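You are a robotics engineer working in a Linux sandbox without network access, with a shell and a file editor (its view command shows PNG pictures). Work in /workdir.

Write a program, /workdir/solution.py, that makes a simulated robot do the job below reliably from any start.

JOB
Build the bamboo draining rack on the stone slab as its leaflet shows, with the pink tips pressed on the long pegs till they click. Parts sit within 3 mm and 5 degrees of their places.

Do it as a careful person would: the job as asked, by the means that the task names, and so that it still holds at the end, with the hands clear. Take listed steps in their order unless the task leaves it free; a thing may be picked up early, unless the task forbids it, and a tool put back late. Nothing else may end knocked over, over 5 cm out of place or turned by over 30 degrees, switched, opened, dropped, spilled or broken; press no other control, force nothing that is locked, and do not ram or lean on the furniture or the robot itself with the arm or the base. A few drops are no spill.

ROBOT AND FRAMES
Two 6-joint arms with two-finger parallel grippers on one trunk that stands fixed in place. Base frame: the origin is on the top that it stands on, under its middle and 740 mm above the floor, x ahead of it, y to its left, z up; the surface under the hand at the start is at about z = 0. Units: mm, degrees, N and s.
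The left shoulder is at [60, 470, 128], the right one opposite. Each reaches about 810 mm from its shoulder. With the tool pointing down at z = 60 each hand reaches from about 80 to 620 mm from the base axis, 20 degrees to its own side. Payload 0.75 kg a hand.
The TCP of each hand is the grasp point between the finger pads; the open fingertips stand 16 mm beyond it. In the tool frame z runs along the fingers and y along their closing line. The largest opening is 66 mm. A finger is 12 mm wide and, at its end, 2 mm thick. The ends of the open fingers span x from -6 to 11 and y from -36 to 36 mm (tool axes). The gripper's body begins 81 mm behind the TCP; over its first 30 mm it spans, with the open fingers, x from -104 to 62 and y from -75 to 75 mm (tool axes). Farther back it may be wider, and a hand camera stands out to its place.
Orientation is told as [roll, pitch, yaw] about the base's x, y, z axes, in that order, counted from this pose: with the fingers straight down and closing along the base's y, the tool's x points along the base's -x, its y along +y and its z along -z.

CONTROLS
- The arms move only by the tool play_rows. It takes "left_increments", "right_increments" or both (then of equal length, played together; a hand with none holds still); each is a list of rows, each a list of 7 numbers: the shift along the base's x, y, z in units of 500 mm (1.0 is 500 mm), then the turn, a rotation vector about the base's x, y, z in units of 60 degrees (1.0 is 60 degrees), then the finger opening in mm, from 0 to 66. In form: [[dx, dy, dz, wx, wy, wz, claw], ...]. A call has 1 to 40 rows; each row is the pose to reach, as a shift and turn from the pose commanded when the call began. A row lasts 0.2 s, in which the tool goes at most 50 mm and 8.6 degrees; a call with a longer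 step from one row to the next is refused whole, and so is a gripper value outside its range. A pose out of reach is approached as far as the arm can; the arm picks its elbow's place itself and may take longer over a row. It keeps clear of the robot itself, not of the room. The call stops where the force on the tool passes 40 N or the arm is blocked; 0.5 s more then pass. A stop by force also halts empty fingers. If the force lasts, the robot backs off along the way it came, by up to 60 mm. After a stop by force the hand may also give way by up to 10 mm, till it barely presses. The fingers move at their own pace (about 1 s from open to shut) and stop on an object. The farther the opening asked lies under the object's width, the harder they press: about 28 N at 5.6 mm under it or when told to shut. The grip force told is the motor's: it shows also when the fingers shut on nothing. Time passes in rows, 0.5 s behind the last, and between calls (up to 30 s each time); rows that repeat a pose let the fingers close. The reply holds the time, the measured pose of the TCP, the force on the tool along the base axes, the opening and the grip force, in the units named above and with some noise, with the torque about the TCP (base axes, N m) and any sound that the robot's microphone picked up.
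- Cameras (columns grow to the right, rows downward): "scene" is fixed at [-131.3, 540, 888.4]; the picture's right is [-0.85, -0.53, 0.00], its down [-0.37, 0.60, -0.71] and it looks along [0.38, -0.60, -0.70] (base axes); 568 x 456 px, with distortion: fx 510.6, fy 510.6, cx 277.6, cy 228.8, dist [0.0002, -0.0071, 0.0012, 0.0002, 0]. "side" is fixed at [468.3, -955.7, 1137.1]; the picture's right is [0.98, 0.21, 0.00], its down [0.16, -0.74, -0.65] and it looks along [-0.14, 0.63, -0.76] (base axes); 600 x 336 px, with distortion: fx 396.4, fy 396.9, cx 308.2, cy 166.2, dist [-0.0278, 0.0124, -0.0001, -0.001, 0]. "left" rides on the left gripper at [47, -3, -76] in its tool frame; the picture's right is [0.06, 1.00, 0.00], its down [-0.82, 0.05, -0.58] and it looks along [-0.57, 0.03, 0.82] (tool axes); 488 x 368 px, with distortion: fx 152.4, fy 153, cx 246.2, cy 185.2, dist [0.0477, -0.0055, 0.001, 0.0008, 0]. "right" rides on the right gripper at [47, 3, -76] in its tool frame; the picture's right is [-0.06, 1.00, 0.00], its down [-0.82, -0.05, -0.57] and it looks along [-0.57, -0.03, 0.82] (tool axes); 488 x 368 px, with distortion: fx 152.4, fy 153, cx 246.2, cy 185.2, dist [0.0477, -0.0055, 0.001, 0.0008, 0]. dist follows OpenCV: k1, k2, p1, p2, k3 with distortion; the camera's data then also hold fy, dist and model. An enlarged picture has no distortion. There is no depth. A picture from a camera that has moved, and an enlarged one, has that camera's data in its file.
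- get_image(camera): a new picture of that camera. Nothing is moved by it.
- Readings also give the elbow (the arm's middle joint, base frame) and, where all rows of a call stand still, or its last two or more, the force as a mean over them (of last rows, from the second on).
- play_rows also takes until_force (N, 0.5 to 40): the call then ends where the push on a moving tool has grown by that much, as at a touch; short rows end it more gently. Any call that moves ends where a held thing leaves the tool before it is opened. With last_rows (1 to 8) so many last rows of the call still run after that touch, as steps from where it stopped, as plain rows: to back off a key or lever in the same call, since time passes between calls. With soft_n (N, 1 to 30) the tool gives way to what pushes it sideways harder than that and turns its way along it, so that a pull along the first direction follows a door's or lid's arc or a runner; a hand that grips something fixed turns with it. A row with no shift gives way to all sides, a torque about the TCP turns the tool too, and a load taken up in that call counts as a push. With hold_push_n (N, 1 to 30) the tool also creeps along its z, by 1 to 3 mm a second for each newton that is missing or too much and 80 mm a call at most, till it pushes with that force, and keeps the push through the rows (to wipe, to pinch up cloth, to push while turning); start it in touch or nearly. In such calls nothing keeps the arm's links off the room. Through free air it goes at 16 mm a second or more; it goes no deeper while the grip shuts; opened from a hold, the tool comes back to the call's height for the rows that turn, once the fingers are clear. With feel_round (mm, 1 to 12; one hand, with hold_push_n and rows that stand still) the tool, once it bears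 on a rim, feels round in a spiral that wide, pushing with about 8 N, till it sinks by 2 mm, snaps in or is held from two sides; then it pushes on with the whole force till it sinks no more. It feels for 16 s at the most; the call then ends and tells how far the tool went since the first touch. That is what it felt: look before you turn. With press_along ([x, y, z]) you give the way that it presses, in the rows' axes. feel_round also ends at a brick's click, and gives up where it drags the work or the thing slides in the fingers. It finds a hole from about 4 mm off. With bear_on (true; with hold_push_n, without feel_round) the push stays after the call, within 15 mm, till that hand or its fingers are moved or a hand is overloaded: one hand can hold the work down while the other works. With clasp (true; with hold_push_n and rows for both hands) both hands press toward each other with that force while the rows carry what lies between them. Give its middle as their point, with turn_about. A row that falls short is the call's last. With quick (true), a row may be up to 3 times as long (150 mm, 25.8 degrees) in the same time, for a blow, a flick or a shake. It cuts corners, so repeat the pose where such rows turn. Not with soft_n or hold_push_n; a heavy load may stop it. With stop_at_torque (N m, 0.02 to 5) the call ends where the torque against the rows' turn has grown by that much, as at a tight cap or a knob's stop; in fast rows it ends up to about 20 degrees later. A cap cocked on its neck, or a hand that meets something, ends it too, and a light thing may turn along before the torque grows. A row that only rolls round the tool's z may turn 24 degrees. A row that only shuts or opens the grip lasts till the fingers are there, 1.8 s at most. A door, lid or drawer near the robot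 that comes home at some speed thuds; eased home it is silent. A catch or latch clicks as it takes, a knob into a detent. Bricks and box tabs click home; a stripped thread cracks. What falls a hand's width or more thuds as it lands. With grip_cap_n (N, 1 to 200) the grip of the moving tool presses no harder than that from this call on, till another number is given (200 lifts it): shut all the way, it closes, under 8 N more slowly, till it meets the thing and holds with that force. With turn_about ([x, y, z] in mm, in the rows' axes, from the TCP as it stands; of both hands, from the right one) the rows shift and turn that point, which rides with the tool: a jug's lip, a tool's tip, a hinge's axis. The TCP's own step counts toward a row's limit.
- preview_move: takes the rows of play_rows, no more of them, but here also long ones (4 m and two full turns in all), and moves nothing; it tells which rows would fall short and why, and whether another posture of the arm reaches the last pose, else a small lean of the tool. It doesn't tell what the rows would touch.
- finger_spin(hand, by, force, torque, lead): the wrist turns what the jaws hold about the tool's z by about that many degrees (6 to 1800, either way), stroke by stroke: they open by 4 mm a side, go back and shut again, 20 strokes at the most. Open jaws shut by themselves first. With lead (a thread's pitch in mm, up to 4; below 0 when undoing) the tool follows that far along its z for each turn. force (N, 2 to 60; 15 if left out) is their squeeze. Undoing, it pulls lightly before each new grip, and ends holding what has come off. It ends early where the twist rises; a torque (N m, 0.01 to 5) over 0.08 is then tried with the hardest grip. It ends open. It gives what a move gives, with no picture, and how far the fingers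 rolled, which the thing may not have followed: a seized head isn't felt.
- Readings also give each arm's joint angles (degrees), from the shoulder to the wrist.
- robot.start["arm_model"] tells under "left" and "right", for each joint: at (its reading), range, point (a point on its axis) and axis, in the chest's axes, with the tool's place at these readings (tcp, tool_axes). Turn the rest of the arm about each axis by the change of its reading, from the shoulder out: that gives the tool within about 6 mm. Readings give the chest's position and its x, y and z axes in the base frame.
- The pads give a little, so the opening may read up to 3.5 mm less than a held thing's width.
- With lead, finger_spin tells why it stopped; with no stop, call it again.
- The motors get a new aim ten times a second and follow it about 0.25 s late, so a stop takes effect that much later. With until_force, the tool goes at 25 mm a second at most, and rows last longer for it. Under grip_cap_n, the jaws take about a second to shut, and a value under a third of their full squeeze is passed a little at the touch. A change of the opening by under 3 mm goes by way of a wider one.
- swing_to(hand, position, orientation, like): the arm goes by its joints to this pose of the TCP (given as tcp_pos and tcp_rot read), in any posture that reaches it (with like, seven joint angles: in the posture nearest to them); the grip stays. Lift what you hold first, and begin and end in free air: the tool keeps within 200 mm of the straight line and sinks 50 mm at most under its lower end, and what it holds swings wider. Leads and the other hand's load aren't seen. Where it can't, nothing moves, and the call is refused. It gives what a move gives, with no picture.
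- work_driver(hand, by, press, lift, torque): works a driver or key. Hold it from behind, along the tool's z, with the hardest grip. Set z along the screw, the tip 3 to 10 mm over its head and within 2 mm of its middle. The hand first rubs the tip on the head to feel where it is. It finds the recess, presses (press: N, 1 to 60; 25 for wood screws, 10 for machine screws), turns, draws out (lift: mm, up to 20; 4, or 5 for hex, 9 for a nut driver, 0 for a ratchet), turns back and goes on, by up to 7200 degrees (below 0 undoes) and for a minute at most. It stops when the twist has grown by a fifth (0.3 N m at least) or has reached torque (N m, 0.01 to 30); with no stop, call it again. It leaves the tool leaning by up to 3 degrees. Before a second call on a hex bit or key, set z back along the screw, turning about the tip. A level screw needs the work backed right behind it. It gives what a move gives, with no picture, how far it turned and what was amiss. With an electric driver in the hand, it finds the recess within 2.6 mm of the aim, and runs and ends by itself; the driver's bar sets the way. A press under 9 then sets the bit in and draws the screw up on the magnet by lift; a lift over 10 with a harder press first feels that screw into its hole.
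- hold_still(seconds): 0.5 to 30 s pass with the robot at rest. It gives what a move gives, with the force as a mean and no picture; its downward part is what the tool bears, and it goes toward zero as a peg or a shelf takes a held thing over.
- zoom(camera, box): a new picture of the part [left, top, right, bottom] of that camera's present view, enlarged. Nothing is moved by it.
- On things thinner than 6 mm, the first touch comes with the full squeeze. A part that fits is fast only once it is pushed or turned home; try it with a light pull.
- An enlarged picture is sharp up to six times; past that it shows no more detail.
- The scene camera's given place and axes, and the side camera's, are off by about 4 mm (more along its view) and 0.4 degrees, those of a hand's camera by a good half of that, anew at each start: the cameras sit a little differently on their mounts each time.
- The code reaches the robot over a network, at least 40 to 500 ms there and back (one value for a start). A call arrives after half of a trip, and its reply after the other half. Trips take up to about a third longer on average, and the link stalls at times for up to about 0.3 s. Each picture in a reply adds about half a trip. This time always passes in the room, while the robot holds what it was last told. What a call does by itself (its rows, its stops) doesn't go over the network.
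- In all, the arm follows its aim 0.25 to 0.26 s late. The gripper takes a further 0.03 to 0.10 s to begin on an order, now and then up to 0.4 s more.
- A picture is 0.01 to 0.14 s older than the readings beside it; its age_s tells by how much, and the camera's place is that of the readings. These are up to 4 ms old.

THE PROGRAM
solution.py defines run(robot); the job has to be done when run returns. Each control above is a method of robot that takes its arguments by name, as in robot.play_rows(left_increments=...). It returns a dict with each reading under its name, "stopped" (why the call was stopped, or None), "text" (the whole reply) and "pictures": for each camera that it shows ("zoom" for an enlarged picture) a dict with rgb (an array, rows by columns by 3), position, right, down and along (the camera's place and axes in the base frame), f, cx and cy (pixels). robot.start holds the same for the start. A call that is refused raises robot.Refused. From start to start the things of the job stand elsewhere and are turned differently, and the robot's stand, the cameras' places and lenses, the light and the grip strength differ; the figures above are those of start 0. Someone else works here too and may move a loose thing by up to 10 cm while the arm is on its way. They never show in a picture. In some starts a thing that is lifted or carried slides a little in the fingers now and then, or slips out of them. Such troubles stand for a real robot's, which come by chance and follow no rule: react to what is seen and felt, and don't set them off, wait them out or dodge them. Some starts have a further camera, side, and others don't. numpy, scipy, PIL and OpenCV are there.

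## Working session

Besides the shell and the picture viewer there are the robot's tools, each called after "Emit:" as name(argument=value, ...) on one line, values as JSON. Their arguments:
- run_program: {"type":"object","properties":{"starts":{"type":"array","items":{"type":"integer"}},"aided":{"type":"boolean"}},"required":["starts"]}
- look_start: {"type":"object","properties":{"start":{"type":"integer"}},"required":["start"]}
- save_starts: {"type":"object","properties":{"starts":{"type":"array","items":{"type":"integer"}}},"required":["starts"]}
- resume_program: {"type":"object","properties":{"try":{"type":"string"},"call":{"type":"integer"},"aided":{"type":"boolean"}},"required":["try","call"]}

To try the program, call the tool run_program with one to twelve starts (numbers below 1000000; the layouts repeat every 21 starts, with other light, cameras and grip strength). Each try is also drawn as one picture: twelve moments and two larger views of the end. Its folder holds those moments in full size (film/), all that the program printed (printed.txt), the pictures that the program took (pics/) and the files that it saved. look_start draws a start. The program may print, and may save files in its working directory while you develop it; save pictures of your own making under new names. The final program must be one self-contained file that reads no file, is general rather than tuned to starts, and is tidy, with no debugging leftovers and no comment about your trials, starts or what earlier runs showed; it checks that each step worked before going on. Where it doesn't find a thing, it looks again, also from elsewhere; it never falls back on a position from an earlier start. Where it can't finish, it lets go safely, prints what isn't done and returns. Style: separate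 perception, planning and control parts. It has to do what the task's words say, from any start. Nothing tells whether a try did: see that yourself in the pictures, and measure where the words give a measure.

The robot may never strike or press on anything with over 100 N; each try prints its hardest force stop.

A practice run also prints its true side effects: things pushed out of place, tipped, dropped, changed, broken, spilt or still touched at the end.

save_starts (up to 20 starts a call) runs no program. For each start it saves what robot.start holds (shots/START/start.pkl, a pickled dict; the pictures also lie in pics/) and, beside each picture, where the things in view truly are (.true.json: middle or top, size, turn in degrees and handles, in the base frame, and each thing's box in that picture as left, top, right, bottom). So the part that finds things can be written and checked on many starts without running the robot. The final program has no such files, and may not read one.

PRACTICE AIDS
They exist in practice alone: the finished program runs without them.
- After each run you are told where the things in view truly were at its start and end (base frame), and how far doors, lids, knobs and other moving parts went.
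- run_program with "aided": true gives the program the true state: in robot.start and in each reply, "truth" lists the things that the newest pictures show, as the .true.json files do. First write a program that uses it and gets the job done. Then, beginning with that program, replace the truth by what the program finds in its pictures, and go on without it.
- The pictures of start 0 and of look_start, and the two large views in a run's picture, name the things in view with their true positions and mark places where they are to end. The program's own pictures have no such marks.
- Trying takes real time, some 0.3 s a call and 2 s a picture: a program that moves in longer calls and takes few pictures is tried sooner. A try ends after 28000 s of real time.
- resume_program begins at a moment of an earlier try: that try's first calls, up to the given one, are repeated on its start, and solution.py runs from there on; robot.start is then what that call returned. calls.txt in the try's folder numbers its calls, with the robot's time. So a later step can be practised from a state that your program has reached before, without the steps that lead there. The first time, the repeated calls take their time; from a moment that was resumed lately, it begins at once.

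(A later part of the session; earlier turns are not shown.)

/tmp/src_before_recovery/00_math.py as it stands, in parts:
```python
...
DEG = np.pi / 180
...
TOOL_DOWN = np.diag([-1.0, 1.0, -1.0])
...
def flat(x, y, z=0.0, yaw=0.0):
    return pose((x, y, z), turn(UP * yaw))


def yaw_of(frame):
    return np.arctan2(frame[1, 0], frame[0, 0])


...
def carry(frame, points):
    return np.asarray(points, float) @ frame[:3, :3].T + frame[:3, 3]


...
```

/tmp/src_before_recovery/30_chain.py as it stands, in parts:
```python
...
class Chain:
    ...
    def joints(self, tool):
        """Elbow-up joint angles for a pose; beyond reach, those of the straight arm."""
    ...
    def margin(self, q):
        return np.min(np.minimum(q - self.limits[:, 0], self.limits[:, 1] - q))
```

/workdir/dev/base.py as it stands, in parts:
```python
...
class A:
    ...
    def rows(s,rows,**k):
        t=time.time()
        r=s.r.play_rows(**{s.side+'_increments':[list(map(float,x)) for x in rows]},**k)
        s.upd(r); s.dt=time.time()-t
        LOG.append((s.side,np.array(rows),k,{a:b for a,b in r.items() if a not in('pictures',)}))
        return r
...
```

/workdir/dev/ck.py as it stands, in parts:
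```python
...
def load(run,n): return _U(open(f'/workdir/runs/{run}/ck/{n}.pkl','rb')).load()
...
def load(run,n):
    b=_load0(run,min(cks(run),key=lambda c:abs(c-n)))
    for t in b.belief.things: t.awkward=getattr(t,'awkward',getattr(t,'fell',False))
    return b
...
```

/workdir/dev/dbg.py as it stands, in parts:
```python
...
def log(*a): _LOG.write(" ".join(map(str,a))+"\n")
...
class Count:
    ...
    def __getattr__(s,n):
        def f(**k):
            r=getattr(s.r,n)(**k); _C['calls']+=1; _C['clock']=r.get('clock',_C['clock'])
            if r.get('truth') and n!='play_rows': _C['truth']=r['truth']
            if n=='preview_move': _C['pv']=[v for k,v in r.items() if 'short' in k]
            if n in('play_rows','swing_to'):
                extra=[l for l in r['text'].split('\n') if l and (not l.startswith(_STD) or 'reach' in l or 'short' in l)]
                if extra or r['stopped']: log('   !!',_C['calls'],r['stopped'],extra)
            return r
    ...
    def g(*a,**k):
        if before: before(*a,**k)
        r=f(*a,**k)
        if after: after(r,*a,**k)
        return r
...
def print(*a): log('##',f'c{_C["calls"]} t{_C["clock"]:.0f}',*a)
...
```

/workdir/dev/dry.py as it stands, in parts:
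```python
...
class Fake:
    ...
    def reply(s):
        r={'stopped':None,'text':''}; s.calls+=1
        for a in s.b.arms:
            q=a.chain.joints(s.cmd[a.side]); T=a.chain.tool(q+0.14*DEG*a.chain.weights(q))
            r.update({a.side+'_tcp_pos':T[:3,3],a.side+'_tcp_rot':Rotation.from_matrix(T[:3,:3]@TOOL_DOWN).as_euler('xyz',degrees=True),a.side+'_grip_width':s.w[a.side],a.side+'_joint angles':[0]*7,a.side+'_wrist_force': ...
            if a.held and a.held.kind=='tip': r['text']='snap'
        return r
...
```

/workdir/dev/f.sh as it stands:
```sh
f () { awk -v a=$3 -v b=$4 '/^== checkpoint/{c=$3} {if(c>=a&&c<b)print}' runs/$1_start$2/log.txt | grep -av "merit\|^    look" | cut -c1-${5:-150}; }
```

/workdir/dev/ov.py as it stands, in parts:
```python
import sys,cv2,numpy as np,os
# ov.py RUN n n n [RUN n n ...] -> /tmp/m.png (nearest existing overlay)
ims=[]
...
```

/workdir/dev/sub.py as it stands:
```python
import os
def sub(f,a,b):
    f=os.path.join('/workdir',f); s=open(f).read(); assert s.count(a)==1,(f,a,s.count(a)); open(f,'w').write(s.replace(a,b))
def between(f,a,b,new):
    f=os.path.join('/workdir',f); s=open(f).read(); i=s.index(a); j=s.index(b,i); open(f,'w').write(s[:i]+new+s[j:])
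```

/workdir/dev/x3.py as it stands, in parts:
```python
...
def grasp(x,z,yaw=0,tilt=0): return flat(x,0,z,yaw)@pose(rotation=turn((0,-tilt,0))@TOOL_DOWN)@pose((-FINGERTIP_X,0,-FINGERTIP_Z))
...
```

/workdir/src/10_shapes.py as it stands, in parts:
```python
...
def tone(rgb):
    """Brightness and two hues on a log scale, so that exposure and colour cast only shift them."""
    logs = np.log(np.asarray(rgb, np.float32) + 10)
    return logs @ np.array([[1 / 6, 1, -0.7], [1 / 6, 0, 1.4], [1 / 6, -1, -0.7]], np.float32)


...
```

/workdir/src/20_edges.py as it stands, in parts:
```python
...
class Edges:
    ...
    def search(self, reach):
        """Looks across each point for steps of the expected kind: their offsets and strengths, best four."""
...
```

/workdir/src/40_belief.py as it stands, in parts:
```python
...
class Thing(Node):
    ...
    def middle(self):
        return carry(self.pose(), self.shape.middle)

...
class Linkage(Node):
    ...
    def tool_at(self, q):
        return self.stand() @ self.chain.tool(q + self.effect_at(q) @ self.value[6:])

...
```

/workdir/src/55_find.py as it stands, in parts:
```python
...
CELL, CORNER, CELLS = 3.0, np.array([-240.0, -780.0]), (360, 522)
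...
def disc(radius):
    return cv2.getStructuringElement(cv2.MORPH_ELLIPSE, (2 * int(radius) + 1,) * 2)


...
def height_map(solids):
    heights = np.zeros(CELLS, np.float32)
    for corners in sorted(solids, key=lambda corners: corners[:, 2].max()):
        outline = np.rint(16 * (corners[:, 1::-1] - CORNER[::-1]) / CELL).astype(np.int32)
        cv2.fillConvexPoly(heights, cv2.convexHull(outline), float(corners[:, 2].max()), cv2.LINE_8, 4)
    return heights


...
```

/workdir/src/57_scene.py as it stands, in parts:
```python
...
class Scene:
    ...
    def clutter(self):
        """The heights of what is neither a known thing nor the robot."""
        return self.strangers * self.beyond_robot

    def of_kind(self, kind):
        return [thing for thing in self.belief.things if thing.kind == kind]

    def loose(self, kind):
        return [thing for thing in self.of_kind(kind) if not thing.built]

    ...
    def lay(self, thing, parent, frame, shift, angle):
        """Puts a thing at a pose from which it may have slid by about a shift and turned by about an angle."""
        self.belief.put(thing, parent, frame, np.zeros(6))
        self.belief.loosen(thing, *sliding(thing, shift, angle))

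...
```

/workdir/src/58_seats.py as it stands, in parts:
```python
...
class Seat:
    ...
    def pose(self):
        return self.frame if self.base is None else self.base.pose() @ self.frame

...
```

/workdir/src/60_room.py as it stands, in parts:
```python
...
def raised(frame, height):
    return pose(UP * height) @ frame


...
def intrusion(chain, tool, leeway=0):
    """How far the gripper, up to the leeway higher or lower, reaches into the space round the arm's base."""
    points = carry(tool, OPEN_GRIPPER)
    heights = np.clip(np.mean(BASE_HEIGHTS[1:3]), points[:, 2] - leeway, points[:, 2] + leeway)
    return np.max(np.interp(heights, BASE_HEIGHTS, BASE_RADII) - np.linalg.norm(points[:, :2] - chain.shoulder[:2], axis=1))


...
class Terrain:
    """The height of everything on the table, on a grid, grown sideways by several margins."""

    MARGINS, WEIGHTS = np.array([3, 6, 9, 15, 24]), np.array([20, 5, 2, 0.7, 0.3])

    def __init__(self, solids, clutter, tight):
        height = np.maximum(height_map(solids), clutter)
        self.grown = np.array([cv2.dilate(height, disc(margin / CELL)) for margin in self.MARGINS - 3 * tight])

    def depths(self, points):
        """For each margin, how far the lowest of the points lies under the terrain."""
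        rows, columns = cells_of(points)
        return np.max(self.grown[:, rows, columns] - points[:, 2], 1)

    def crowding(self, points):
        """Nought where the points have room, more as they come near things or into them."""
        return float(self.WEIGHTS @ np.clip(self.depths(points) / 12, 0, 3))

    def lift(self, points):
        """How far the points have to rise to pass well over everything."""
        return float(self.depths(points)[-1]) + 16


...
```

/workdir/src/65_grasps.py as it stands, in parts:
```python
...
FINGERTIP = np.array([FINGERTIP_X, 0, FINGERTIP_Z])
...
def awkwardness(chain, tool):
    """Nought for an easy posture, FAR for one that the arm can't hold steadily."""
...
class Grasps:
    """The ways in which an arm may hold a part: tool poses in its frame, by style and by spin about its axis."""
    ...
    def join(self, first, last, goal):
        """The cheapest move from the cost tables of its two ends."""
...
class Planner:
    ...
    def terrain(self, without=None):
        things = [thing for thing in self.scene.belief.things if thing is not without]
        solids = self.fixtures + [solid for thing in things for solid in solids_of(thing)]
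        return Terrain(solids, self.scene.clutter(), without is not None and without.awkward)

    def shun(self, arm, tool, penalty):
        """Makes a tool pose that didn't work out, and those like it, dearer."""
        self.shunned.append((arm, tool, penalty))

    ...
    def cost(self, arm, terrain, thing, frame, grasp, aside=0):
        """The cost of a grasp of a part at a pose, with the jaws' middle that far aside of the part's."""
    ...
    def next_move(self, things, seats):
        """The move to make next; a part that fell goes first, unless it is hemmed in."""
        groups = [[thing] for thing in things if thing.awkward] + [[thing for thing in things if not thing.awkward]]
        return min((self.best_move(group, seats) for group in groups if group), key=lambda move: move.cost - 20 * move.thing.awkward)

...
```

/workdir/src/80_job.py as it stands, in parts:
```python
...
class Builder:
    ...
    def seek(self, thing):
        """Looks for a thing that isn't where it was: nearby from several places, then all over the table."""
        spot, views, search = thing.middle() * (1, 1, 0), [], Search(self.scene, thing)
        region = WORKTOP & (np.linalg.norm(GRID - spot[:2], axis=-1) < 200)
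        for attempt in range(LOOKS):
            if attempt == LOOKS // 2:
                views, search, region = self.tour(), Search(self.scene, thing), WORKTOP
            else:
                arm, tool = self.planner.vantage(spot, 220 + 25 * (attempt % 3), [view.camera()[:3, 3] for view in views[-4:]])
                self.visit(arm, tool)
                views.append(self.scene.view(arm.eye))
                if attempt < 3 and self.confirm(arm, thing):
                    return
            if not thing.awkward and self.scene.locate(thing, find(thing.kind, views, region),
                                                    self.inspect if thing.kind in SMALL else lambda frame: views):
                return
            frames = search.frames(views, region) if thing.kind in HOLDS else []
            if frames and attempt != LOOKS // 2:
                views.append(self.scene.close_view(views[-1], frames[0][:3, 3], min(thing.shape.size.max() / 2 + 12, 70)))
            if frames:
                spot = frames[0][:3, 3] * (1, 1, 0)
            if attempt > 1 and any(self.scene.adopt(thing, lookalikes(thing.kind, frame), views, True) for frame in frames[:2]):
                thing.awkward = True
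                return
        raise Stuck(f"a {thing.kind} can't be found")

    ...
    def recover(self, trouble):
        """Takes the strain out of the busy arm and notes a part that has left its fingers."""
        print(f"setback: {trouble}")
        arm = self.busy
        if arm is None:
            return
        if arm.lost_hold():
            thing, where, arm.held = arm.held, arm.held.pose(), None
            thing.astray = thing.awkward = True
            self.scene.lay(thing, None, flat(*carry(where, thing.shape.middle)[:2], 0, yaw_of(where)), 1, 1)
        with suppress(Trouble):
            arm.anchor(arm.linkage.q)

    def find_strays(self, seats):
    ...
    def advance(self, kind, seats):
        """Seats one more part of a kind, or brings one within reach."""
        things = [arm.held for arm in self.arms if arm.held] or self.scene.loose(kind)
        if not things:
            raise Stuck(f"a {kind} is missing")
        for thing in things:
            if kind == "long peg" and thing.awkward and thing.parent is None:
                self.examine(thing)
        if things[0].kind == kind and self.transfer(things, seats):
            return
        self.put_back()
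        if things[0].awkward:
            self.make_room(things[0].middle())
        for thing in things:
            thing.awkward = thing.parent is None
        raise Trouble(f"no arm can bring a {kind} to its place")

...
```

View /workdir/runs/032_start52/film.png

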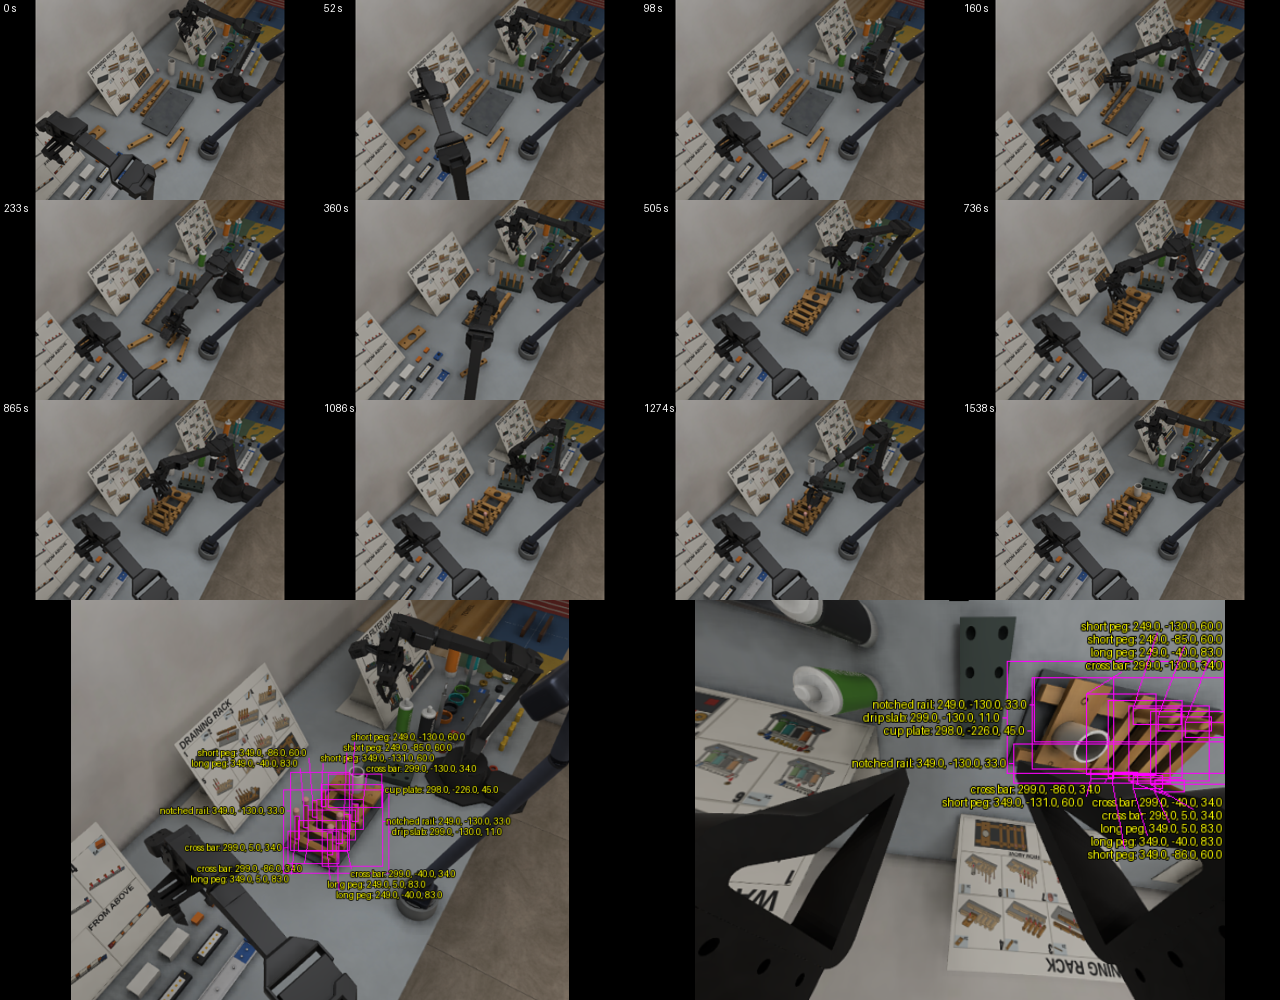

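```bash
cd /workdir && cat dev/ck.py; sed -i "s/or 'short' in l)\]/or 'short' in l) and not l.startswith('stops so far')]/" dev/dbg.py; python3 - <<'EOF'
exec(open('dev/sub.py').read())
sub('src/60_room.py','''    MARGINS, WEIGHTS = np.array([3, 6, 9, 15, 24]), np.array([20, 5, 2, 0.7, 0.3])

    def __init__(self, solids, clutter, tight):
        height = np.maximum(height_map(solids), clutter)
        self.grown = np.array([cv2.dilate(height, disc(margin / CELL)) for margin in self.MARGINS - 3 * tight])''',
'''    MARGINS, WEIGHTS = (3, 6, 9, 15, 24), np.array([20, 5, 2, 0.7, 0.3])

    def __init__(self, solids, clutter):
        height = np.maximum(height_map(solids), clutter)
        self.grown = np.array([cv2.dilate(height, disc(margin / CELL)) for margin in self.MARGINS])''')
sub('src/65_grasps.py','return Terrain(solids, self.scene.clutter(), without is not None and without.awkward)','return Terrain(solids, self.scene.clutter())')
sub('src/80_job.py','thing.awkward = thing.parent is None','thing.awkward = True')
EOF
cat > /tmp/s9.py <<'EOF'
exec(open('/workdir/dev/ck.py').read())
b=load('032_start51',627); t=b.scene.loose('short peg')[0]; print(t.middle(),b.scene.of_kind('holder')[0].pose()[:3,3]); arm=b.arms[0]; T=b.planner.terrain(t)
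for aw in (False,True):
    t.awkward=aw; g=Grasps(arm,t); rows=[]
    for row,dis in zip(g.poses,g.dislikes):
        for gr in row:
            tool=t.pose()@gr; c=b.planner.cost(arm,T,t,t.pose(),gr); q=arm.chain.joints(tool)
            rows.append((c,dis,np.arccos(-gr[2,2])/DEG,round(yaw_of(tool@pose(rotation=TOOL_DOWN))/DEG),carry(tool,FINGERTIP)[2],awkwardness(arm.chain,tool),intrusion(arm.chain,raised(tool,13),13),arm.chain.margin(q)/DEG,q[4]/DEG))
    rows.sort(key=lambda r:r[0]+r[1]+.01*r[6])
    for x in rows[:6]: print([np.round(v,1) for v in x])
    m=b.planner.next_move([t],[s for s in b.seats['short peg'] if s.part is None]); print(m.cost)
EOF
python3 /tmp/s9.py | sed 's/np.int64//g;s/np.float64//g;s/np.float32//g'; . dev/f.sh; f 032 51 0 700 200 | grep -E "PICK.*peg"
```

```text
exec(open('/workdir/dev/lib.py').read())
class _U(pickle.Unpickler):
    def persistent_load(s,p): return {'none':lambda:None,'robot':lambda:None,'shape':lambda:SHAPES[p[1]],'cls':lambda:globals()[p[1]]}[p[0]]()
def load(run,n): return _U(open(f'/workdir/runs/{run}/ck/{n}.pkl','rb')).load()
def cks(run): return sorted(int(f[:-4]) for f in os.listdir(f'/workdir/runs/{run}/ck'))
_load0=load
def load(run,n):
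    b=_load0(run,min(cks(run),key=lambda c:abs(c-n)))
    for t in b.belief.things: t.awkward=getattr(t,'awkward',getattr(t,'fell',False))
    return b
def _old(b):
    if 'clutter' in b.scene.__dict__: b.scene.strangers=b.scene.__dict__.pop('clutter')
    for t in b.belief.things: t.awkward=getattr(t,'awkward',getattr(t,'fell',False))
_load1=load
def load(*a):
    r=_load1(*a); _old(r[0] if isinstance(r,tuple) else r); return r
[ 158.52 -379.     45.97] [ 216.37 -349.37    0.03]
[(1000.0), (0.0), (0.0), (37), (60.0), (1005.7), (8.3), (25.6), (64.6)]
[(1000.0), (0.0), (0.0), (52), (60.0), (1008.1), (11.0), (25.6), (64.6)]
[(1000.0), (0.0), (0.0), (22), (60.0), (1016.3), (18.2), (25.5), (64.6)]
[(1000.0), (0.0), (0.0), (67), (60.0), (1021.5), (21.8), (25.5), (64.6)]
[(1000.0), (0.0), (0.0), (-113), (60.0), (1025.6), (24.2), (20.0), (65.6)]
[(1000.0), (0.0), (0.0), (-158), (60.0), (1027.3), (25.1), (16.4), (65.6)]
1000.0213992741611
[(2.0), (4.1), (20.0), (37), (48.2), (2.0), (2.5), (33.9), (72.1)]
[(2.1), (4.2), (30.0), (37), (48.4), (2.1), (2.7), (38.5), (77.9)]
[(2.1), (4.4), (40.0), (37), (48.7), (2.1), (2.6), (42.2), (83.8)]
[(2.0), (4.7), (50.0), (37), (49.0), (2.0), (2.4), (36.3), (89.7)]
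[(3.2), (4.1), (20.0), (52), (48.2), (3.2), (4.6), (33.8), (72.0)]
[(3.4), (4.0), (10.0), (37), (48.0), (3.4), (5.0), (28.9), (66.4)]
6.499782352107053
PICK c309 t494 right long peg at [ 161. -333.    6.] cost 0.4 tilt 12 yaw 23 spin 150 aside 0 at [-0.  0. 92.] tool [-0.21 -0.   -0.98]
PICK c339 t547 right long peg at [ 283. -315.    6.] cost 0.1 tilt 0 yaw 8 spin 150 aside 0 at [ 0.  0. 92.] tool [-0.  0. -1.]
PICK c367 t595 right long peg at [ 202. -327.    6.] cost 0.4 tilt 12 yaw 23 spin 180 aside 0 at [-0.  0. 92.] tool [-0.21  0.   -0.98]
PICK c396 t644 right long peg at [ 241. -322.    6.] cost 0.0 tilt 0 yaw 38 spin 135 aside -0 at [ 0.  0. 92.] tool [-0.  0. -1.]
PICK c545 t928 right short peg at [ 244. -367.    6.] cost 1.0 tilt 12 yaw 9 spin 180 aside 0 at [ 0.  0. 54.] tool [-0.21 -0.   -0.98]
PICK c573 t975 right short peg at [ 285. -360.    6.] cost 0.3 tilt 12 yaw 24 spin 165 aside 0 at [-0.  0. 54.] tool [-0.21 -0.   -0.98]
PICK c601 t1022 right short peg at [ 202. -373.    6.] cost 0.1 tilt 0 yaw 8 spin 165 aside 0 at [ 0.  0. 54.] tool [-0.  0. -1.]
```

```bash
cd /workdir && for d in runs/032_start*; do echo "$d snaps $(grep -c 'heard: snap' $d/log.txt) other: $(grep -o "heard: [a-z ,]*" $d/log.txt | grep -v snap | sort | uniq -c | tr '\n' ' ') feel $(grep -c '   feel' $d/log.txt)"; done; . dev/f.sh; f 032 57 305 345 170 | grep -v "!!" | head -60; python3 -c "
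from PIL import Image; import glob; print(Image.open(sorted(glob.glob('runs/032_start52/film/*'))[-1]).size)"
```

```text
runs/032_start51 snaps 4 other:  feel 2
runs/032_start52 snaps 4 other:  feel 3
runs/032_start53 snaps 4 other:  feel 2
runs/032_start54 snaps 4 other:  feel 3
runs/032_start55 snaps 4 other:  feel 6
runs/032_start56 snaps 4 other:  feel 5
runs/032_start57 snaps 4 other:  feel 8
runs/032_start58 snaps 4 other:  feel 4
runs/032_start60 snaps 4 other:  feel 7
runs/032_start61 snaps 4 other:  feel 2
== checkpoint 324 plate
   SIGHT3 plate 0.96 slid [ 0.04  0.06 -3.74  0.05 -0.42 -0.02]
 INSERT [95.  0. 38.] stretch 0.62 w57.0 F[ 3.  2. -2.] err[-0.57  0.05 27.53 -0.34  0.58 -0.14]
   SIGHT2 plate 0.95 slid [ 0.04  0.03  0.02  0.06  0.   -0.01]
   glide w57.0 F[-0. -0. -1.] err[-1.14 -0.64 16.31 -0.18  0.32 -0.17] dq [ 0.   -0.08 -0.04 -0.11 -0.23 -0.11]
   glide w57.0 F[-0.  0. -1.] err[-0.2  -0.45 15.02 -0.18  0.01 -0.  ] dq [-0.05 -0.06 -0.03  0.13 -0.05 -0.12]
   lower 9.0 w57.0 F[ 0.  1. -0.] err[ 0.19  0.09  8.44  0.09 -0.12 -0.18]
   lower 0 w57.0 F[-1. -1.  0.] err[-0.48 -0.85  0.11 -0.14 -0.05 -0.06]
  inserted True w57.0 F[-1. -1.  0.] err[-0.48 -0.85  0.11 -0.14 -0.05 -0.06]
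  released
  RESULT plate [-0.54 -0.64 -0.08 -0.19 -0.21 -0.03] true-belief [-2.84 -2.  ] z[38.0, 52.0]
== checkpoint 344 long peg
PICK c346 t697 right long peg at [ 257. -382.    6.] cost 0.7 tilt 12 yaw 7 spin 150 aside 0 at [ 0.  0. 92.] tool [-0.21 -0.   -0.98]
   glide w32.1 F[ 2. -1. -1.] off[ 0.67 -0.43 -0.35] dq [-0.01 -0.14  0.01  0.25  0.1  -0.14]
   glide w10.7 F[-2. -1. -2.] off[-1.45 -1.15 -2.71] dq [ 0.17  0.01 -0.49 -0.1   0.17  0.29]
  held [ 0.03  0.   -0.34 -0.    0.06 -0.01] w10.7 F[-2. -1. -2.] off[-1.45 -1.15 -2.71]
   SIGHT3 long peg 0.85 slid [ 0.77  0.13 -1.67  0.17  0.08 -0.03]
 INSERT [-135.   50.   20.] stretch 0.93 w10.7 F[-1. -1. -0.] err[-0.79 -0.28 44.82  0.01 -0.1   0.22]
   SIGHT2 long peg 0.83 slid [ 0.14  0.   -0.2  -0.03 -0.07  0.01]
   glide w10.7 F[-2. -3. -1.] err[-1.99 -1.6  27.93 -0.17  0.37 -0.09] dq [ 0.07  0.    0.03  0.18 -0.4  -0.02]
   glide w10.7 F[-2. -2. -2.] err[-3.19 -0.38 24.7  -0.04  0.48 -0.08] dq [ 0.01  0.17 -0.57  0.07 -0.08 -0.07]
   glide w10.7 F[3. 5. 2.] err[ 2.58 -0.45 27.65  0.03 -0.44  0.13] dq [ 0.07 -0.07  0.27 -0.08  0.23  0.2 ]
   glide w10.7 F[1. 1. 0.] err[ 0.16 -0.62 26.03  0.04 -0.01 -0.27] dq [ 0.07 -0.02 -0.05  0.    0.09 -0.2 ]
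   lower 20.0 w10.7 F[0. 1. 0.] err[-0.22  0.19 20.16  0.13 -0.03 -0.12]
   lower 0 w10.7 F[-2. -4.  1.] err[-1.22 -0.04 -1.47 -0.07  0.28 -0.08]
  inserted True w10.7 F[-2. -4.  1.] err[-1.22 -0.04 -1.47 -0.07  0.28 -0.08]
  released
  RESULT long peg [-0.1   0.05 -1.71  0.1   0.53 -0.09] true-belief [-1.63 -3.08] z[20.0, 145.0]
(640, 400)
```

```bash
cd /workdir && . dev/f.sh; awk '/checkpoint 29[0-9] plate|checkpoint 30[0-9] plate/{p=1} /checkpoint 324/{p=0} p' runs/032_start57/log.txt | cut -c1-170 | grep -v '!!' | tail -32; echo; awk '/checkpoint 4[5-7][0-9] tip/{p=1} /checkpoint 487/{p=0} p' runs/032_start57/log.txt | cut -c1-170 | grep -v '!!' | tail -22
```

```text
== checkpoint 297 plate
PICK c301 t604 right plate at [148.  -1.  -0.] cost 0.1 tilt 0 yaw 90 spin -180 aside 0 at [0. 0. 4.] tool [-0.  0. -1.]
    look 304 r f152 0.1s ra9 pl9 ba9 ba9
    look 305 r f449 0.1s pl9
   glide w66.0 F[ 0.  1. -0.] off[-0.11 -0.21 -1.31] dq [-0.01 -0.17  0.03 -0.   -0.03  0.  ]
   glide w66.0 F[ 0.  3. -0.] off[-0.79  1.35 -0.49] dq [-0.08 -0.13  0.13 -0.11  0.2  -0.25]
   glide w66.0 F[-0.  0. -0.] off[-0.56 -0.78 -0.72] dq [-0.08 -0.07 -0.02  0.08 -0.17 -0.01]
  held [-0.47 -0.   -0.72 -0.   -0.27  0.  ] w57.0 F[ 0. -0. -0.] off[-0.46 -0.48 -0.72]
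    look 313 r f152 0.2s sl9 ra9 ra8 pl9 ba9 ba0 ba9 ho9 L8 L9
    look 313 r f329 0.1s sl9 ra7 ra9 pl9 ba9
   SIGHT3 plate 1.00 slid [-0.08  0.01  0.37  0.24 -0.02 -0.18]
 INSERT [95.  0. 38.] stretch 0.63 w57.0 F[ 3.  3. -1.] err[ 0.07 -1.81 29.43 -0.02 -0.31  0.24]
    look 317 r f152 0.2s sl9 ra9 ra7 pl9 ba9 ba0 ba9 ho9 L9 L9
    look 317 r f434 0.1s sl9 ra6 ra9 pl9
   SIGHT2 plate 0.99 slid [ 0.03  0.01 -0.01  0.07 -0.03 -0.01]
   glide w57.0 F[-0.  0. -1.] err[-0.42  0.03 17.38 -0.02  0.09  0.19] dq [0.02 0.03 0.04 0.06 0.01 0.19]
    look 319 r f405 0.1s sl9 ra9 ra9 pl9
   glide w57.0 F[-0. -1. -1.] err[ 0.02  0.15 15.42 -0.01 -0.04 -0.03] dq [ 0.04 -0.   -0.02 -0.05 -0.    0.03]
   lower 9.0 w57.0 F[ 0.  0. -2.] err[ 0.09 -0.06  7.54  0.12 -0.12 -0.2 ]
   lower 0 w57.0 F[-1. -1.  9.] err[-0.39 -0.57  3.96 -0.26  0.12 -0.15]
   feel w57.0 F[0. 0. 7.] err[-0.7  -0.65  3.16 -0.25  0.12 -0.16]
  inserted False w57.0 F[0. 0. 7.] err[-0.7  -0.65  3.16 -0.25  0.12 -0.16]
  recover w57.0 F[0. 0. 7.] err[-0.7  -0.65  3.16 -0.25  0.12 -0.16]
## c323 t660 setback: the plate doesn't go in

    look 467 r f152 0.1s ra9 pl6 ho8 S9 ti9
    look 468 r f462 0.1s ti9
   glide w36.8 F[ 0.  1. -1.] off[-0.1   1.92  0.66] dq [-0.02  0.    0.25 -0.03  0.03  0.05]
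   glide w36.8 F[ 1.  1. -1.] off[ 0.22 -1.64 -0.45] dq [ 0.19  0.02 -0.19 -0.14 -0.04  0.23]
   glide w36.8 F[-0. -1.  0.] off[ 0.35 -0.58 -0.18] dq [ 0.07  0.03 -0.1   0.05  0.04 -0.05]
  held [ 0.54 -0.   -0.27 -0.01  0.04 -0.05] w15.9 F[ 0. -1.  0.] off[ 0.36 -0.5  -0.1 ]
    look 476 r f152 0.1s sl9 ra9 ra7 ba9 ba9 L8 L7 L9 ti7
    look 476 r f462 0.1s sl9 ra9 ba9 L7 L7 ti8
   SIGHT3 tip 0.80 slid [-0.49 -0.    1.29  0.01  0.84 -0.  ]
 INSERT [  0.    0.  116.2] stretch 0.91 w15.9 F[-4. -5. -2.] err[ 0.56  3.11 29.58 -0.03 -0.38 -0.23]
    look 480 r f152 0.1s sl9 ra9 ra9 ba9 ba9 L7 L7 L9 ti8
    look 480 r f462 0.1s sl9 ra9 ba9 L7 L8 ti8
   SIGHT2 tip 0.87 slid [-0.1  -0.01  0.14  0.01  0.26 -0.  ]
   glide w15.9 F[-1. -2. -1.] err[-0.24  1.46 14.74 -0.03  0.08  0.12] dq [-0.07  0.33 -0.18  0.07 -0.17  0.05]
    look 482 r f465 0.1s sl9 ra9 ba9 L6 L7 ti8
   glide w15.9 F[ 1.  0. -1.] err[-0.45  1.12  9.26  0.26  0.17 -0.06] dq [-0.03  0.   -0.34  0.05  0.02 -0.1 ]
   glide w15.9 F[-1. -0. -2.] err[-0.02 -0.11 13.34 -0.05  0.11 -0.06] dq [-0.05 -0.02  0.43  0.16 -0.42 -0.12]
   lower 4.799999999999997 w15.9 F[-1. -1.  3.] err[ 1.01 -1.48  9.77 -0.45 -0.21 -0.01]
   feel w15.9 F[0. 1. 4.] err[ 2.32 -0.53  9.69 -0.58 -0.39  0.1 ]
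  inserted False w15.9 F[0. 1. 4.] err[ 2.32 -0.53  9.69 -0.58 -0.39  0.1 ]
  recover w15.9 F[0. 1. 4.] err[ 2.32 -0.53  9.69 -0.58 -0.39  0.1 ]
## c486 t1014 setback: the tip doesn't go in
```

```bash
cd /workdir && cat > dev/ends.py <<'EOF'
import sys,glob,numpy as np,cv2
from PIL import Image
ims=[]
for d in sorted(glob.glob(f'/workdir/runs/{sys.argv[1]}_start*'),key=lambda d:int(d.split('start')[-1])):
    im=np.array(Image.open(sorted(glob.glob(d+'/film/*'))[-1]).convert('RGB'))
    f=im.astype(float); m=((f[...,0]>1.35*f[...,2]+8)&(f[...,1]>1.15*f[...,2])&(f[...,0]>1.1*f[...,1])).astype(np.float32); m[:90]=0; m[:,440:]=0; m[:,:190]=0
    y,x=np.unravel_index(cv2.blur(m,(61,61)).argmax(),m.shape)
    c=cv2.resize(cv2.getRectSubPix(im,(130,130),(float(x+5),float(y-10))),None,fx=2.5,fy=2.5,interpolation=cv2.INTER_CUBIC)
    c=np.clip(c*(200/np.percentile(c,98)),0,255).astype(np.uint8); cv2.putText(c,d.split('start')[-1],(4,16),0,.6,(255,255,0)); ims.append(c)
while len(ims)%4: ims.append(np.zeros_like(ims[0]))
Image.fromarray(np.vstack([np.hstack(ims[i:i+4]) for i in range(0,len(ims),4)])).save('/tmp/m.png')
EOF
python3 dev/ends.py 032
```

```text
(no output)
```

View /tmp/m.png

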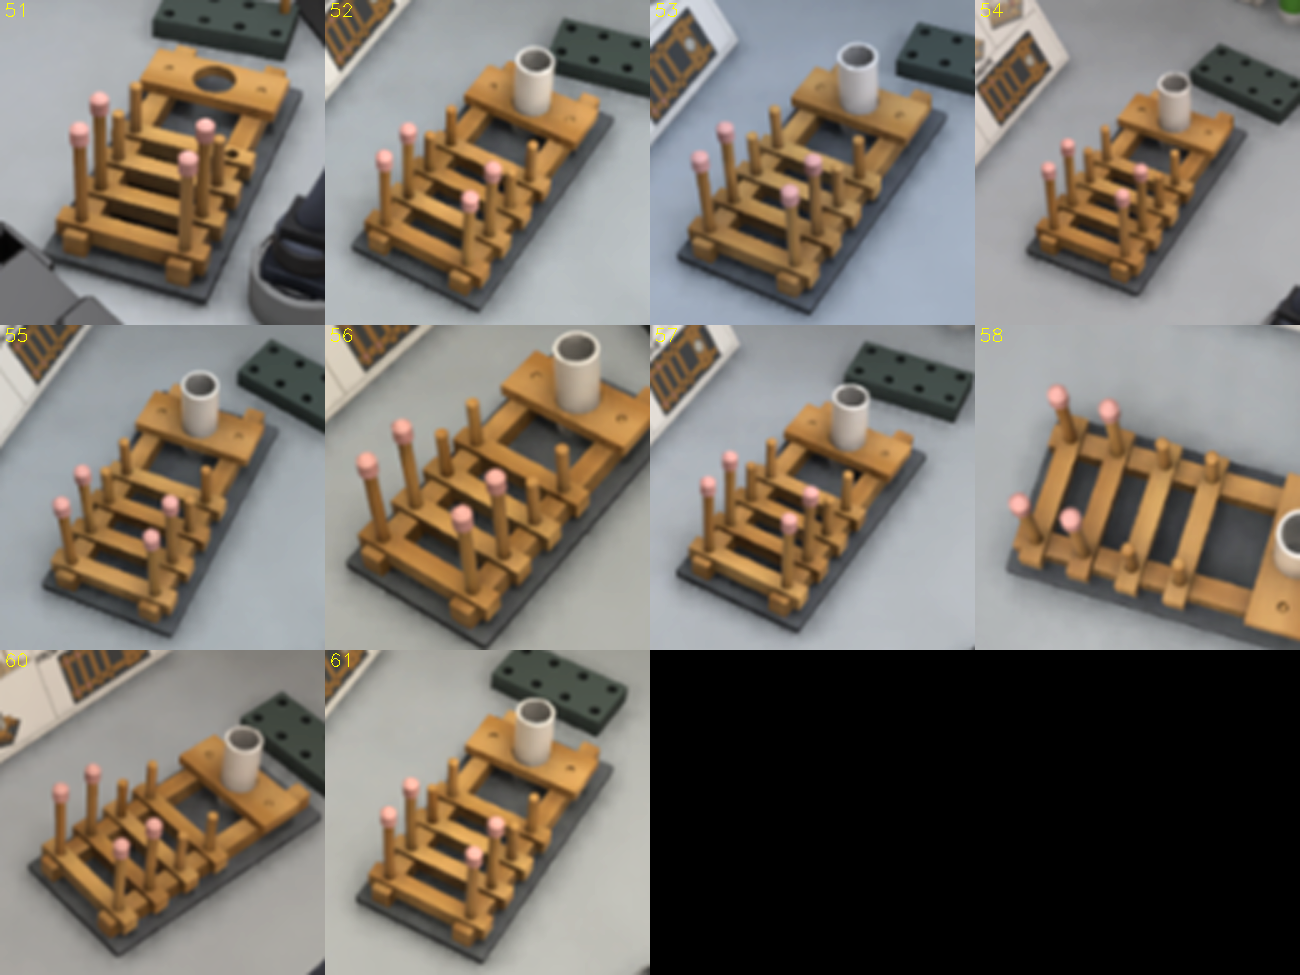

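```bash
cd /workdir && python3 - <<'EOF'
exec(open('dev/sub.py').read())
sub('src/80_job.py','''            self.scene.lay(thing, None, flat(*carry(where, thing.shape.middle)[:2], 0, yaw_of(where)), 1, 1)
''','''            self.scene.lay(thing, None, flat(*carry(where, thing.shape.middle)[:2], 0, yaw_of(where)), 1, 1)
        elif arm.reply["stopped"]:
            self.planner.shun(arm, arm.tool_at(arm.aim), 20)
''')
EOF
python3 -c "
import pickle; print(pickle.load(open('/workdir/shots/0/start.pkl','rb')).keys())"
cat > /tmp/s9.py <<'EOF'
exec(open('/workdir/dev/ck.py').read())
for n in (541,599):
    b=load('032_start52',n); b.planner.shunned=[]; t=b.scene.loose('tip')[0]; t0=time.time()
    m=b.planner.next_move([t],[s for s in b.seats['tip'] if s.part is None]); print(n,m.cost,m.seat.base,np.arccos(-m.grasp[2,2])/DEG,time.time()-t0)
EOF
python3 /tmp/s9.py; python3 dev/dry.py 10
```

```text
dict_keys(['stopped', 'text', 'clock', 'left_tcp_pos', 'left_tcp_rot', 'left_wrist_force', 'left_torque', 'left_grip_width', 'left_grasp_force', 'left_joint angles', 'left_elbow', 'right_tcp_pos', 'right_tcp_rot', 'right_wrist_force', 'right_torque', 'right_grip_width', 'right_grasp_force', 'right_joint angles', 'right_elbow', 'chest position', 'chest axes', 'pictures', 'arm_model'])
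541 60.09734795605061 <__main__.Thing object at 0x7f1238c05b70> 40.00000000000001 9.428144454956055
599 29.07642526010875 <__main__.Thing object at 0x7f123893b2f0> 40.00000000000001 22.663228511810303
setback: no arm can bring a tip to its place
setback: no arm can bring a tip to its place
10 r:r1t0 r2t0 b:r0t0 r2t0 l3t15 l1t0 p:l~1t0 r0t0 l:r1t12 r0t12 r0t12 r0t0 t:r2t18 r2t9 [] r5t9 s:r0t0 [] t:r13t50 s:r0t12 r0t12 r0t0 r0t0 c:r0t0 67s rows3271 calls385 ['tip:hit3']
```

```bash
cd /workdir && grep -l "held thing left" runs/0[12]*/log.txt runs/032*/log.txt | while read f; do echo "$f $(grep -B60 'held thing left' $f | grep PICK | tail -1 | cut -c1-60)"; done; for r in 028 032; do for d in runs/${r}_start*; do grep "SIGHT" $d/log.txt | python3 -c "
import sys,re
o=[]
for l in sys.stdin:
    v=[float(x) for x in re.findall(r'-?\d+\.\d*',l.split('slid')[1])]
    if max(map(abs,v[:3]))>3 or max(map(abs,v[3:]))>3: o.append(' '.join(l.split()[1:]).replace('slid','') )
print('$d'[5:],*o,sep=' | ')"; done; done | cut -c1-330
```

```text
runs/023_start9/log.txt PICK c553 t684 left plate at [457. 151.  -0.] cost 3.6 tilt 
runs/028_start15/log.txt PICK c160 t259 right bar at [190.  41.   0.] cost 2.0 tilt 0
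runs/032_start52/log.txt PICK c270 t464 right plate at [150.  -0.  -0.] cost 0.2 tilt
runs/032_start57/log.txt PICK c137 t266 right bar at [ 125. -126.   -0.] cost 0.1 til
runs/032_start58/log.txt PICK c185 t362 left bar at [256. 176.   0.] cost 3.0 tilt 15
runs/032_start61/log.txt PICK c101 t146 right rail at [468. -53.  -0.] cost 2.2 tilt 
028_start11
028_start12
028_start13 | plate 0.97  [-1.28 0.14 -7. -0.1 -0.96 0.19]
028_start14 | long peg 0.93  [ 3.01 0.14 -4.11 0.13 -0.88 -0.03] | long peg 0.90  [ 2.86 0.12 -4.1 0.09 -0.78 -0.02] | long peg 0.79  [ 2.58 0.13 -4.17 -0.04 -0.66 0.02]
028_start15
028_start16
028_start17
028_start18
028_start19
028_start9
032_start51
032_start52
032_start53
032_start54 | plate 0.70  [ 3.6 0.1 -3.94 -0.12 -19.78 -0.05] | long peg 0.91  [ 2.85 0.15 -4.19 -0.02 -0.24 0.01]
032_start55
032_start56
032_start57 | plate 0.96  [ 0.04 0.06 -3.74 0.05 -0.42 -0.02]
032_start58
032_start60
032_start61
```

```bash
cd /workdir && awk '/DROP tip/{p=1} p' runs/030_start4/log.txt | grep -E "PICK|SIGHT|INSERT|lower|feel|inserted|FOUND|held|press" | cut -c1-150 | head -40
```

```text
 FOUND [ 187.32 -157.21    9.78] [-1.    0.   -0.01] []
PICK c508 t1057 right tip at [ 192. -149.   10.] cost 5.0 tilt 60 yaw -112 spin 60 aside 0 at [4. 1. 6.] tool [ 0.49  0.26 -0.83]
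  held [-0.08  0.01 -0.14  0.06 -0.08  0.03] w16.0 F[0. 2. 2.] off[-0.29  0.35 -0.19]
   SIGHT3 tip 0.92 slid [ 1.03 -0.02  0.53  0.01  0.15 -0.01]
 INSERT [  0.    0.  116.2] stretch 0.75 w16.0 F[-2. -3.  0.] err[-0.58  2.18 26.86  0.05  0.09  0.25]
   SIGHT2 tip 1.00 slid [ 0.   -0.01 -0.13  0.    0.02 -0.  ]
   lower 4.799999999999997 w16.0 F[-1. -2.  4.] err[ 0.11 -0.67  9.96 -0.3  -0.6  -0.11]
   feel w16.2 F[0. 1. 6.] err[ 2.62  0.56  9.72  0.36 -0.82 -0.26]
  inserted False w16.2 F[0. 1. 6.] err[ 2.62  0.56  9.72  0.36 -0.82 -0.26]
   SIGHT3 tip 0.95 slid [ 0.11 -0.03 -0.13  0.01  0.37 -0.01]
 INSERT [  0.    0.  116.2] stretch 0.71 w16.2 F[ 2.  3. -1.] err[ 0.21 -1.5  21.21  0.52  0.16 -0.04]
   SIGHT2 tip 0.82 slid [-0.36 -0.    0.37  0.   -0.49  0.  ]
   lower 4.799999999999997 w16.2 F[-1. -1.  3.] err[ 0.9  -0.57  9.65 -0.38 -0.63 -0.06]
   feel w16.2 F[-1.  0.  7.] err[ 3.71  1.36  9.44  0.31 -0.94 -0.01]
  inserted False w16.2 F[-1.  0.  7.] err[ 3.71  1.36  9.44  0.31 -0.94 -0.01]
   SIGHT3 tip 0.92 slid [ 0.23 -0.07 -0.3  -0.    0.16  0.05]
 INSERT [  0.    0.  116.2] stretch 0.64 w16.2 F[ 2.  1. -1.] err[ 0.3  -2.33 22.62 -0.14  0.38 -0.29]
   SIGHT2 tip 0.96 slid [-0.01 -0.05 -0.21 -0.01  0.03  0.06]
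   lower 4.799999999999997 w16.2 F[-0.  0.  3.] err[ 1.09 -1.16  9.42  0.03 -0.6  -0.39]
   feel w16.2 F[-0.  0.  6.] err[ 3.35  1.7   9.39  0.65 -0.85 -0.22]
  inserted False w16.2 F[-0.  0.  6.] err[ 3.35  1.7   9.39  0.65 -0.85 -0.22]
   SIGHT3 tip 0.89 slid [ 0.24 -0.   -0.2   0.02  0.15 -0.03]
 INSERT [  0.    0.  116.2] stretch 0.76 w16.2 F[-4. -2. -2.] err[-0.2   2.75 28.18 -0.22 -0.08  0.31]
   SIGHT2 tip 1.00 slid [ 0.06  0.01 -0.22  0.01  0.21 -0.02]
   lower 4.799999999999997 w16.2 F[-1. -0.  3.] err[ 1.26 -0.15  9.5  -0.15 -0.66 -0.02]
   feel w16.2 F[1. 0. 5.] err[ 3.38  1.31  9.71  0.11 -0.9   0.14]
  inserted False w16.2 F[1. 0. 5.] err[ 3.38  1.31  9.71  0.11 -0.9   0.14]
   SIGHT3 tip 0.82 slid [-0.75  0.02  1.39 -0.02  0.68  0.02]
 INSERT [  0.    0.  116.2] stretch 0.83 w16.2 F[-5. -4. -0.] err[-1.65  1.5  28.77 -0.18 -0.25 -0.07]
   SIGHT2 tip 0.96 slid [-0.16  0.04  0.13  0.    0.17 -0.03]
   lower 4.799999999999997 w16.2 F[-0. -0.  3.] err[ 1.23 -0.75 10.05 -0.26 -0.47 -0.14]
   feel w16.2 F[1. 0. 5.] err[ 2.65  0.79  9.89  0.08 -0.89 -0.09]
  inserted False w16.2 F[1. 0. 5.] err[ 2.65  0.79  9.89  0.08 -0.89 -0.09]
   SIGHT3 tip 0.45 slid [ 0.6  -0.   -0.83  0.02  0.55 -0.02]
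 INSERT [  0.    0.  116.2] stretch 0.85 w16.2 F[2. 0. 1.] err[-0.66 -0.92 31.07 -0.45 -0.37 -0.21]
   SIGHT2 tip 0.71 slid [ 0.09  0.   -0.29  0.01  0.35 -0.02]
   lower 4.799999999999997 w16.2 F[2. 1. 5.] err[ 0.92 -1.03 10.21 -0.54 -0.49 -0.  ]
   feel w16.2 F[0. 1. 6.] err[ 3.39 -0.34 10.17 -0.13 -1.19 -0.15]
  inserted False w16.2 F[0. 1. 6.] err[ 3.39 -0.34 10.17 -0.13 -1.19 -0.15]
   SIGHT3 tip 1.00 slid [ 0.15 -0.04 -0.52  0.02 -0.4   0.01]
```

```bash
cd /workdir && cat > dev/ins.py <<'EOF'
import sys,glob,re,collections,numpy as np
S=collections.defaultdict(collections.Counter); E=collections.defaultdict(list)
for run in sys.argv[1:]:
  for f in glob.glob(f'/workdir/runs/{run}_start*/log.txt'):
    kind=None;seq=[]
    for l in open(f):
        if 'SIGHT2' in l: kind=re.match(r'\s*SIGHT2 ([a-z ]+) ',l)[1]; seq=[]
        elif l.startswith('PICK'): tilt=int(re.search(r'tilt (\d+)',l)[1])
        elif l.startswith('   lower'):
            seq.append('l')
        elif l.startswith('   feel'): seq.append('f')
        elif l.startswith('   peck'): seq.append('p')
        elif l.startswith('  inserted'): S[kind+('*' if tilt>40 else '')][''.join(seq)+l.split()[1][0]]+=1
for k,c in S.items(): print(k,dict(c))
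EOF
python3 dev/ins.py 028 032; echo; python3 dev/ins.py 030
```

```text
rail {'llT': 26, 'lflT': 7, 'llfT': 1}
bar {'llT': 59, 'lflT': 3, 'llfT': 2, 'lfF': 1, 'lflfT': 1}
plate {'llT': 16, 'llfF': 1}
long peg {'llfT': 1, 'lflT': 9, 'lflfT': 2, 'llT': 52}
tip {'lfF': 3, 'lflT': 30, 'llT': 33}
short peg {'llT': 58, 'llfT': 2, 'lflfT': 1, 'lflT': 3}
cup {'llT': 14, 'llfT': 1}
tip* {'lflT': 1}

rail {'llT': 16, 'lflT': 4}
bar {'llT': 34, 'lflT': 1, 'llfT': 3, 'llfF': 1, 'lflfT': 1}
plate {'llT': 6, 'lflT': 1}
long peg {'llT': 23, 'lflT': 4}
tip {'llT': 15, 'lflT': 11, 'lfF': 32}
tip* {'lfF': 9, 'lflT': 2, 'llT': 1}
short peg {'llT': 22, 'lflT': 2}
short peg* {'llT': 1}
cup {'llT': 4}
long peg* {'llT': 4}
plate* {'llT': 1}
```

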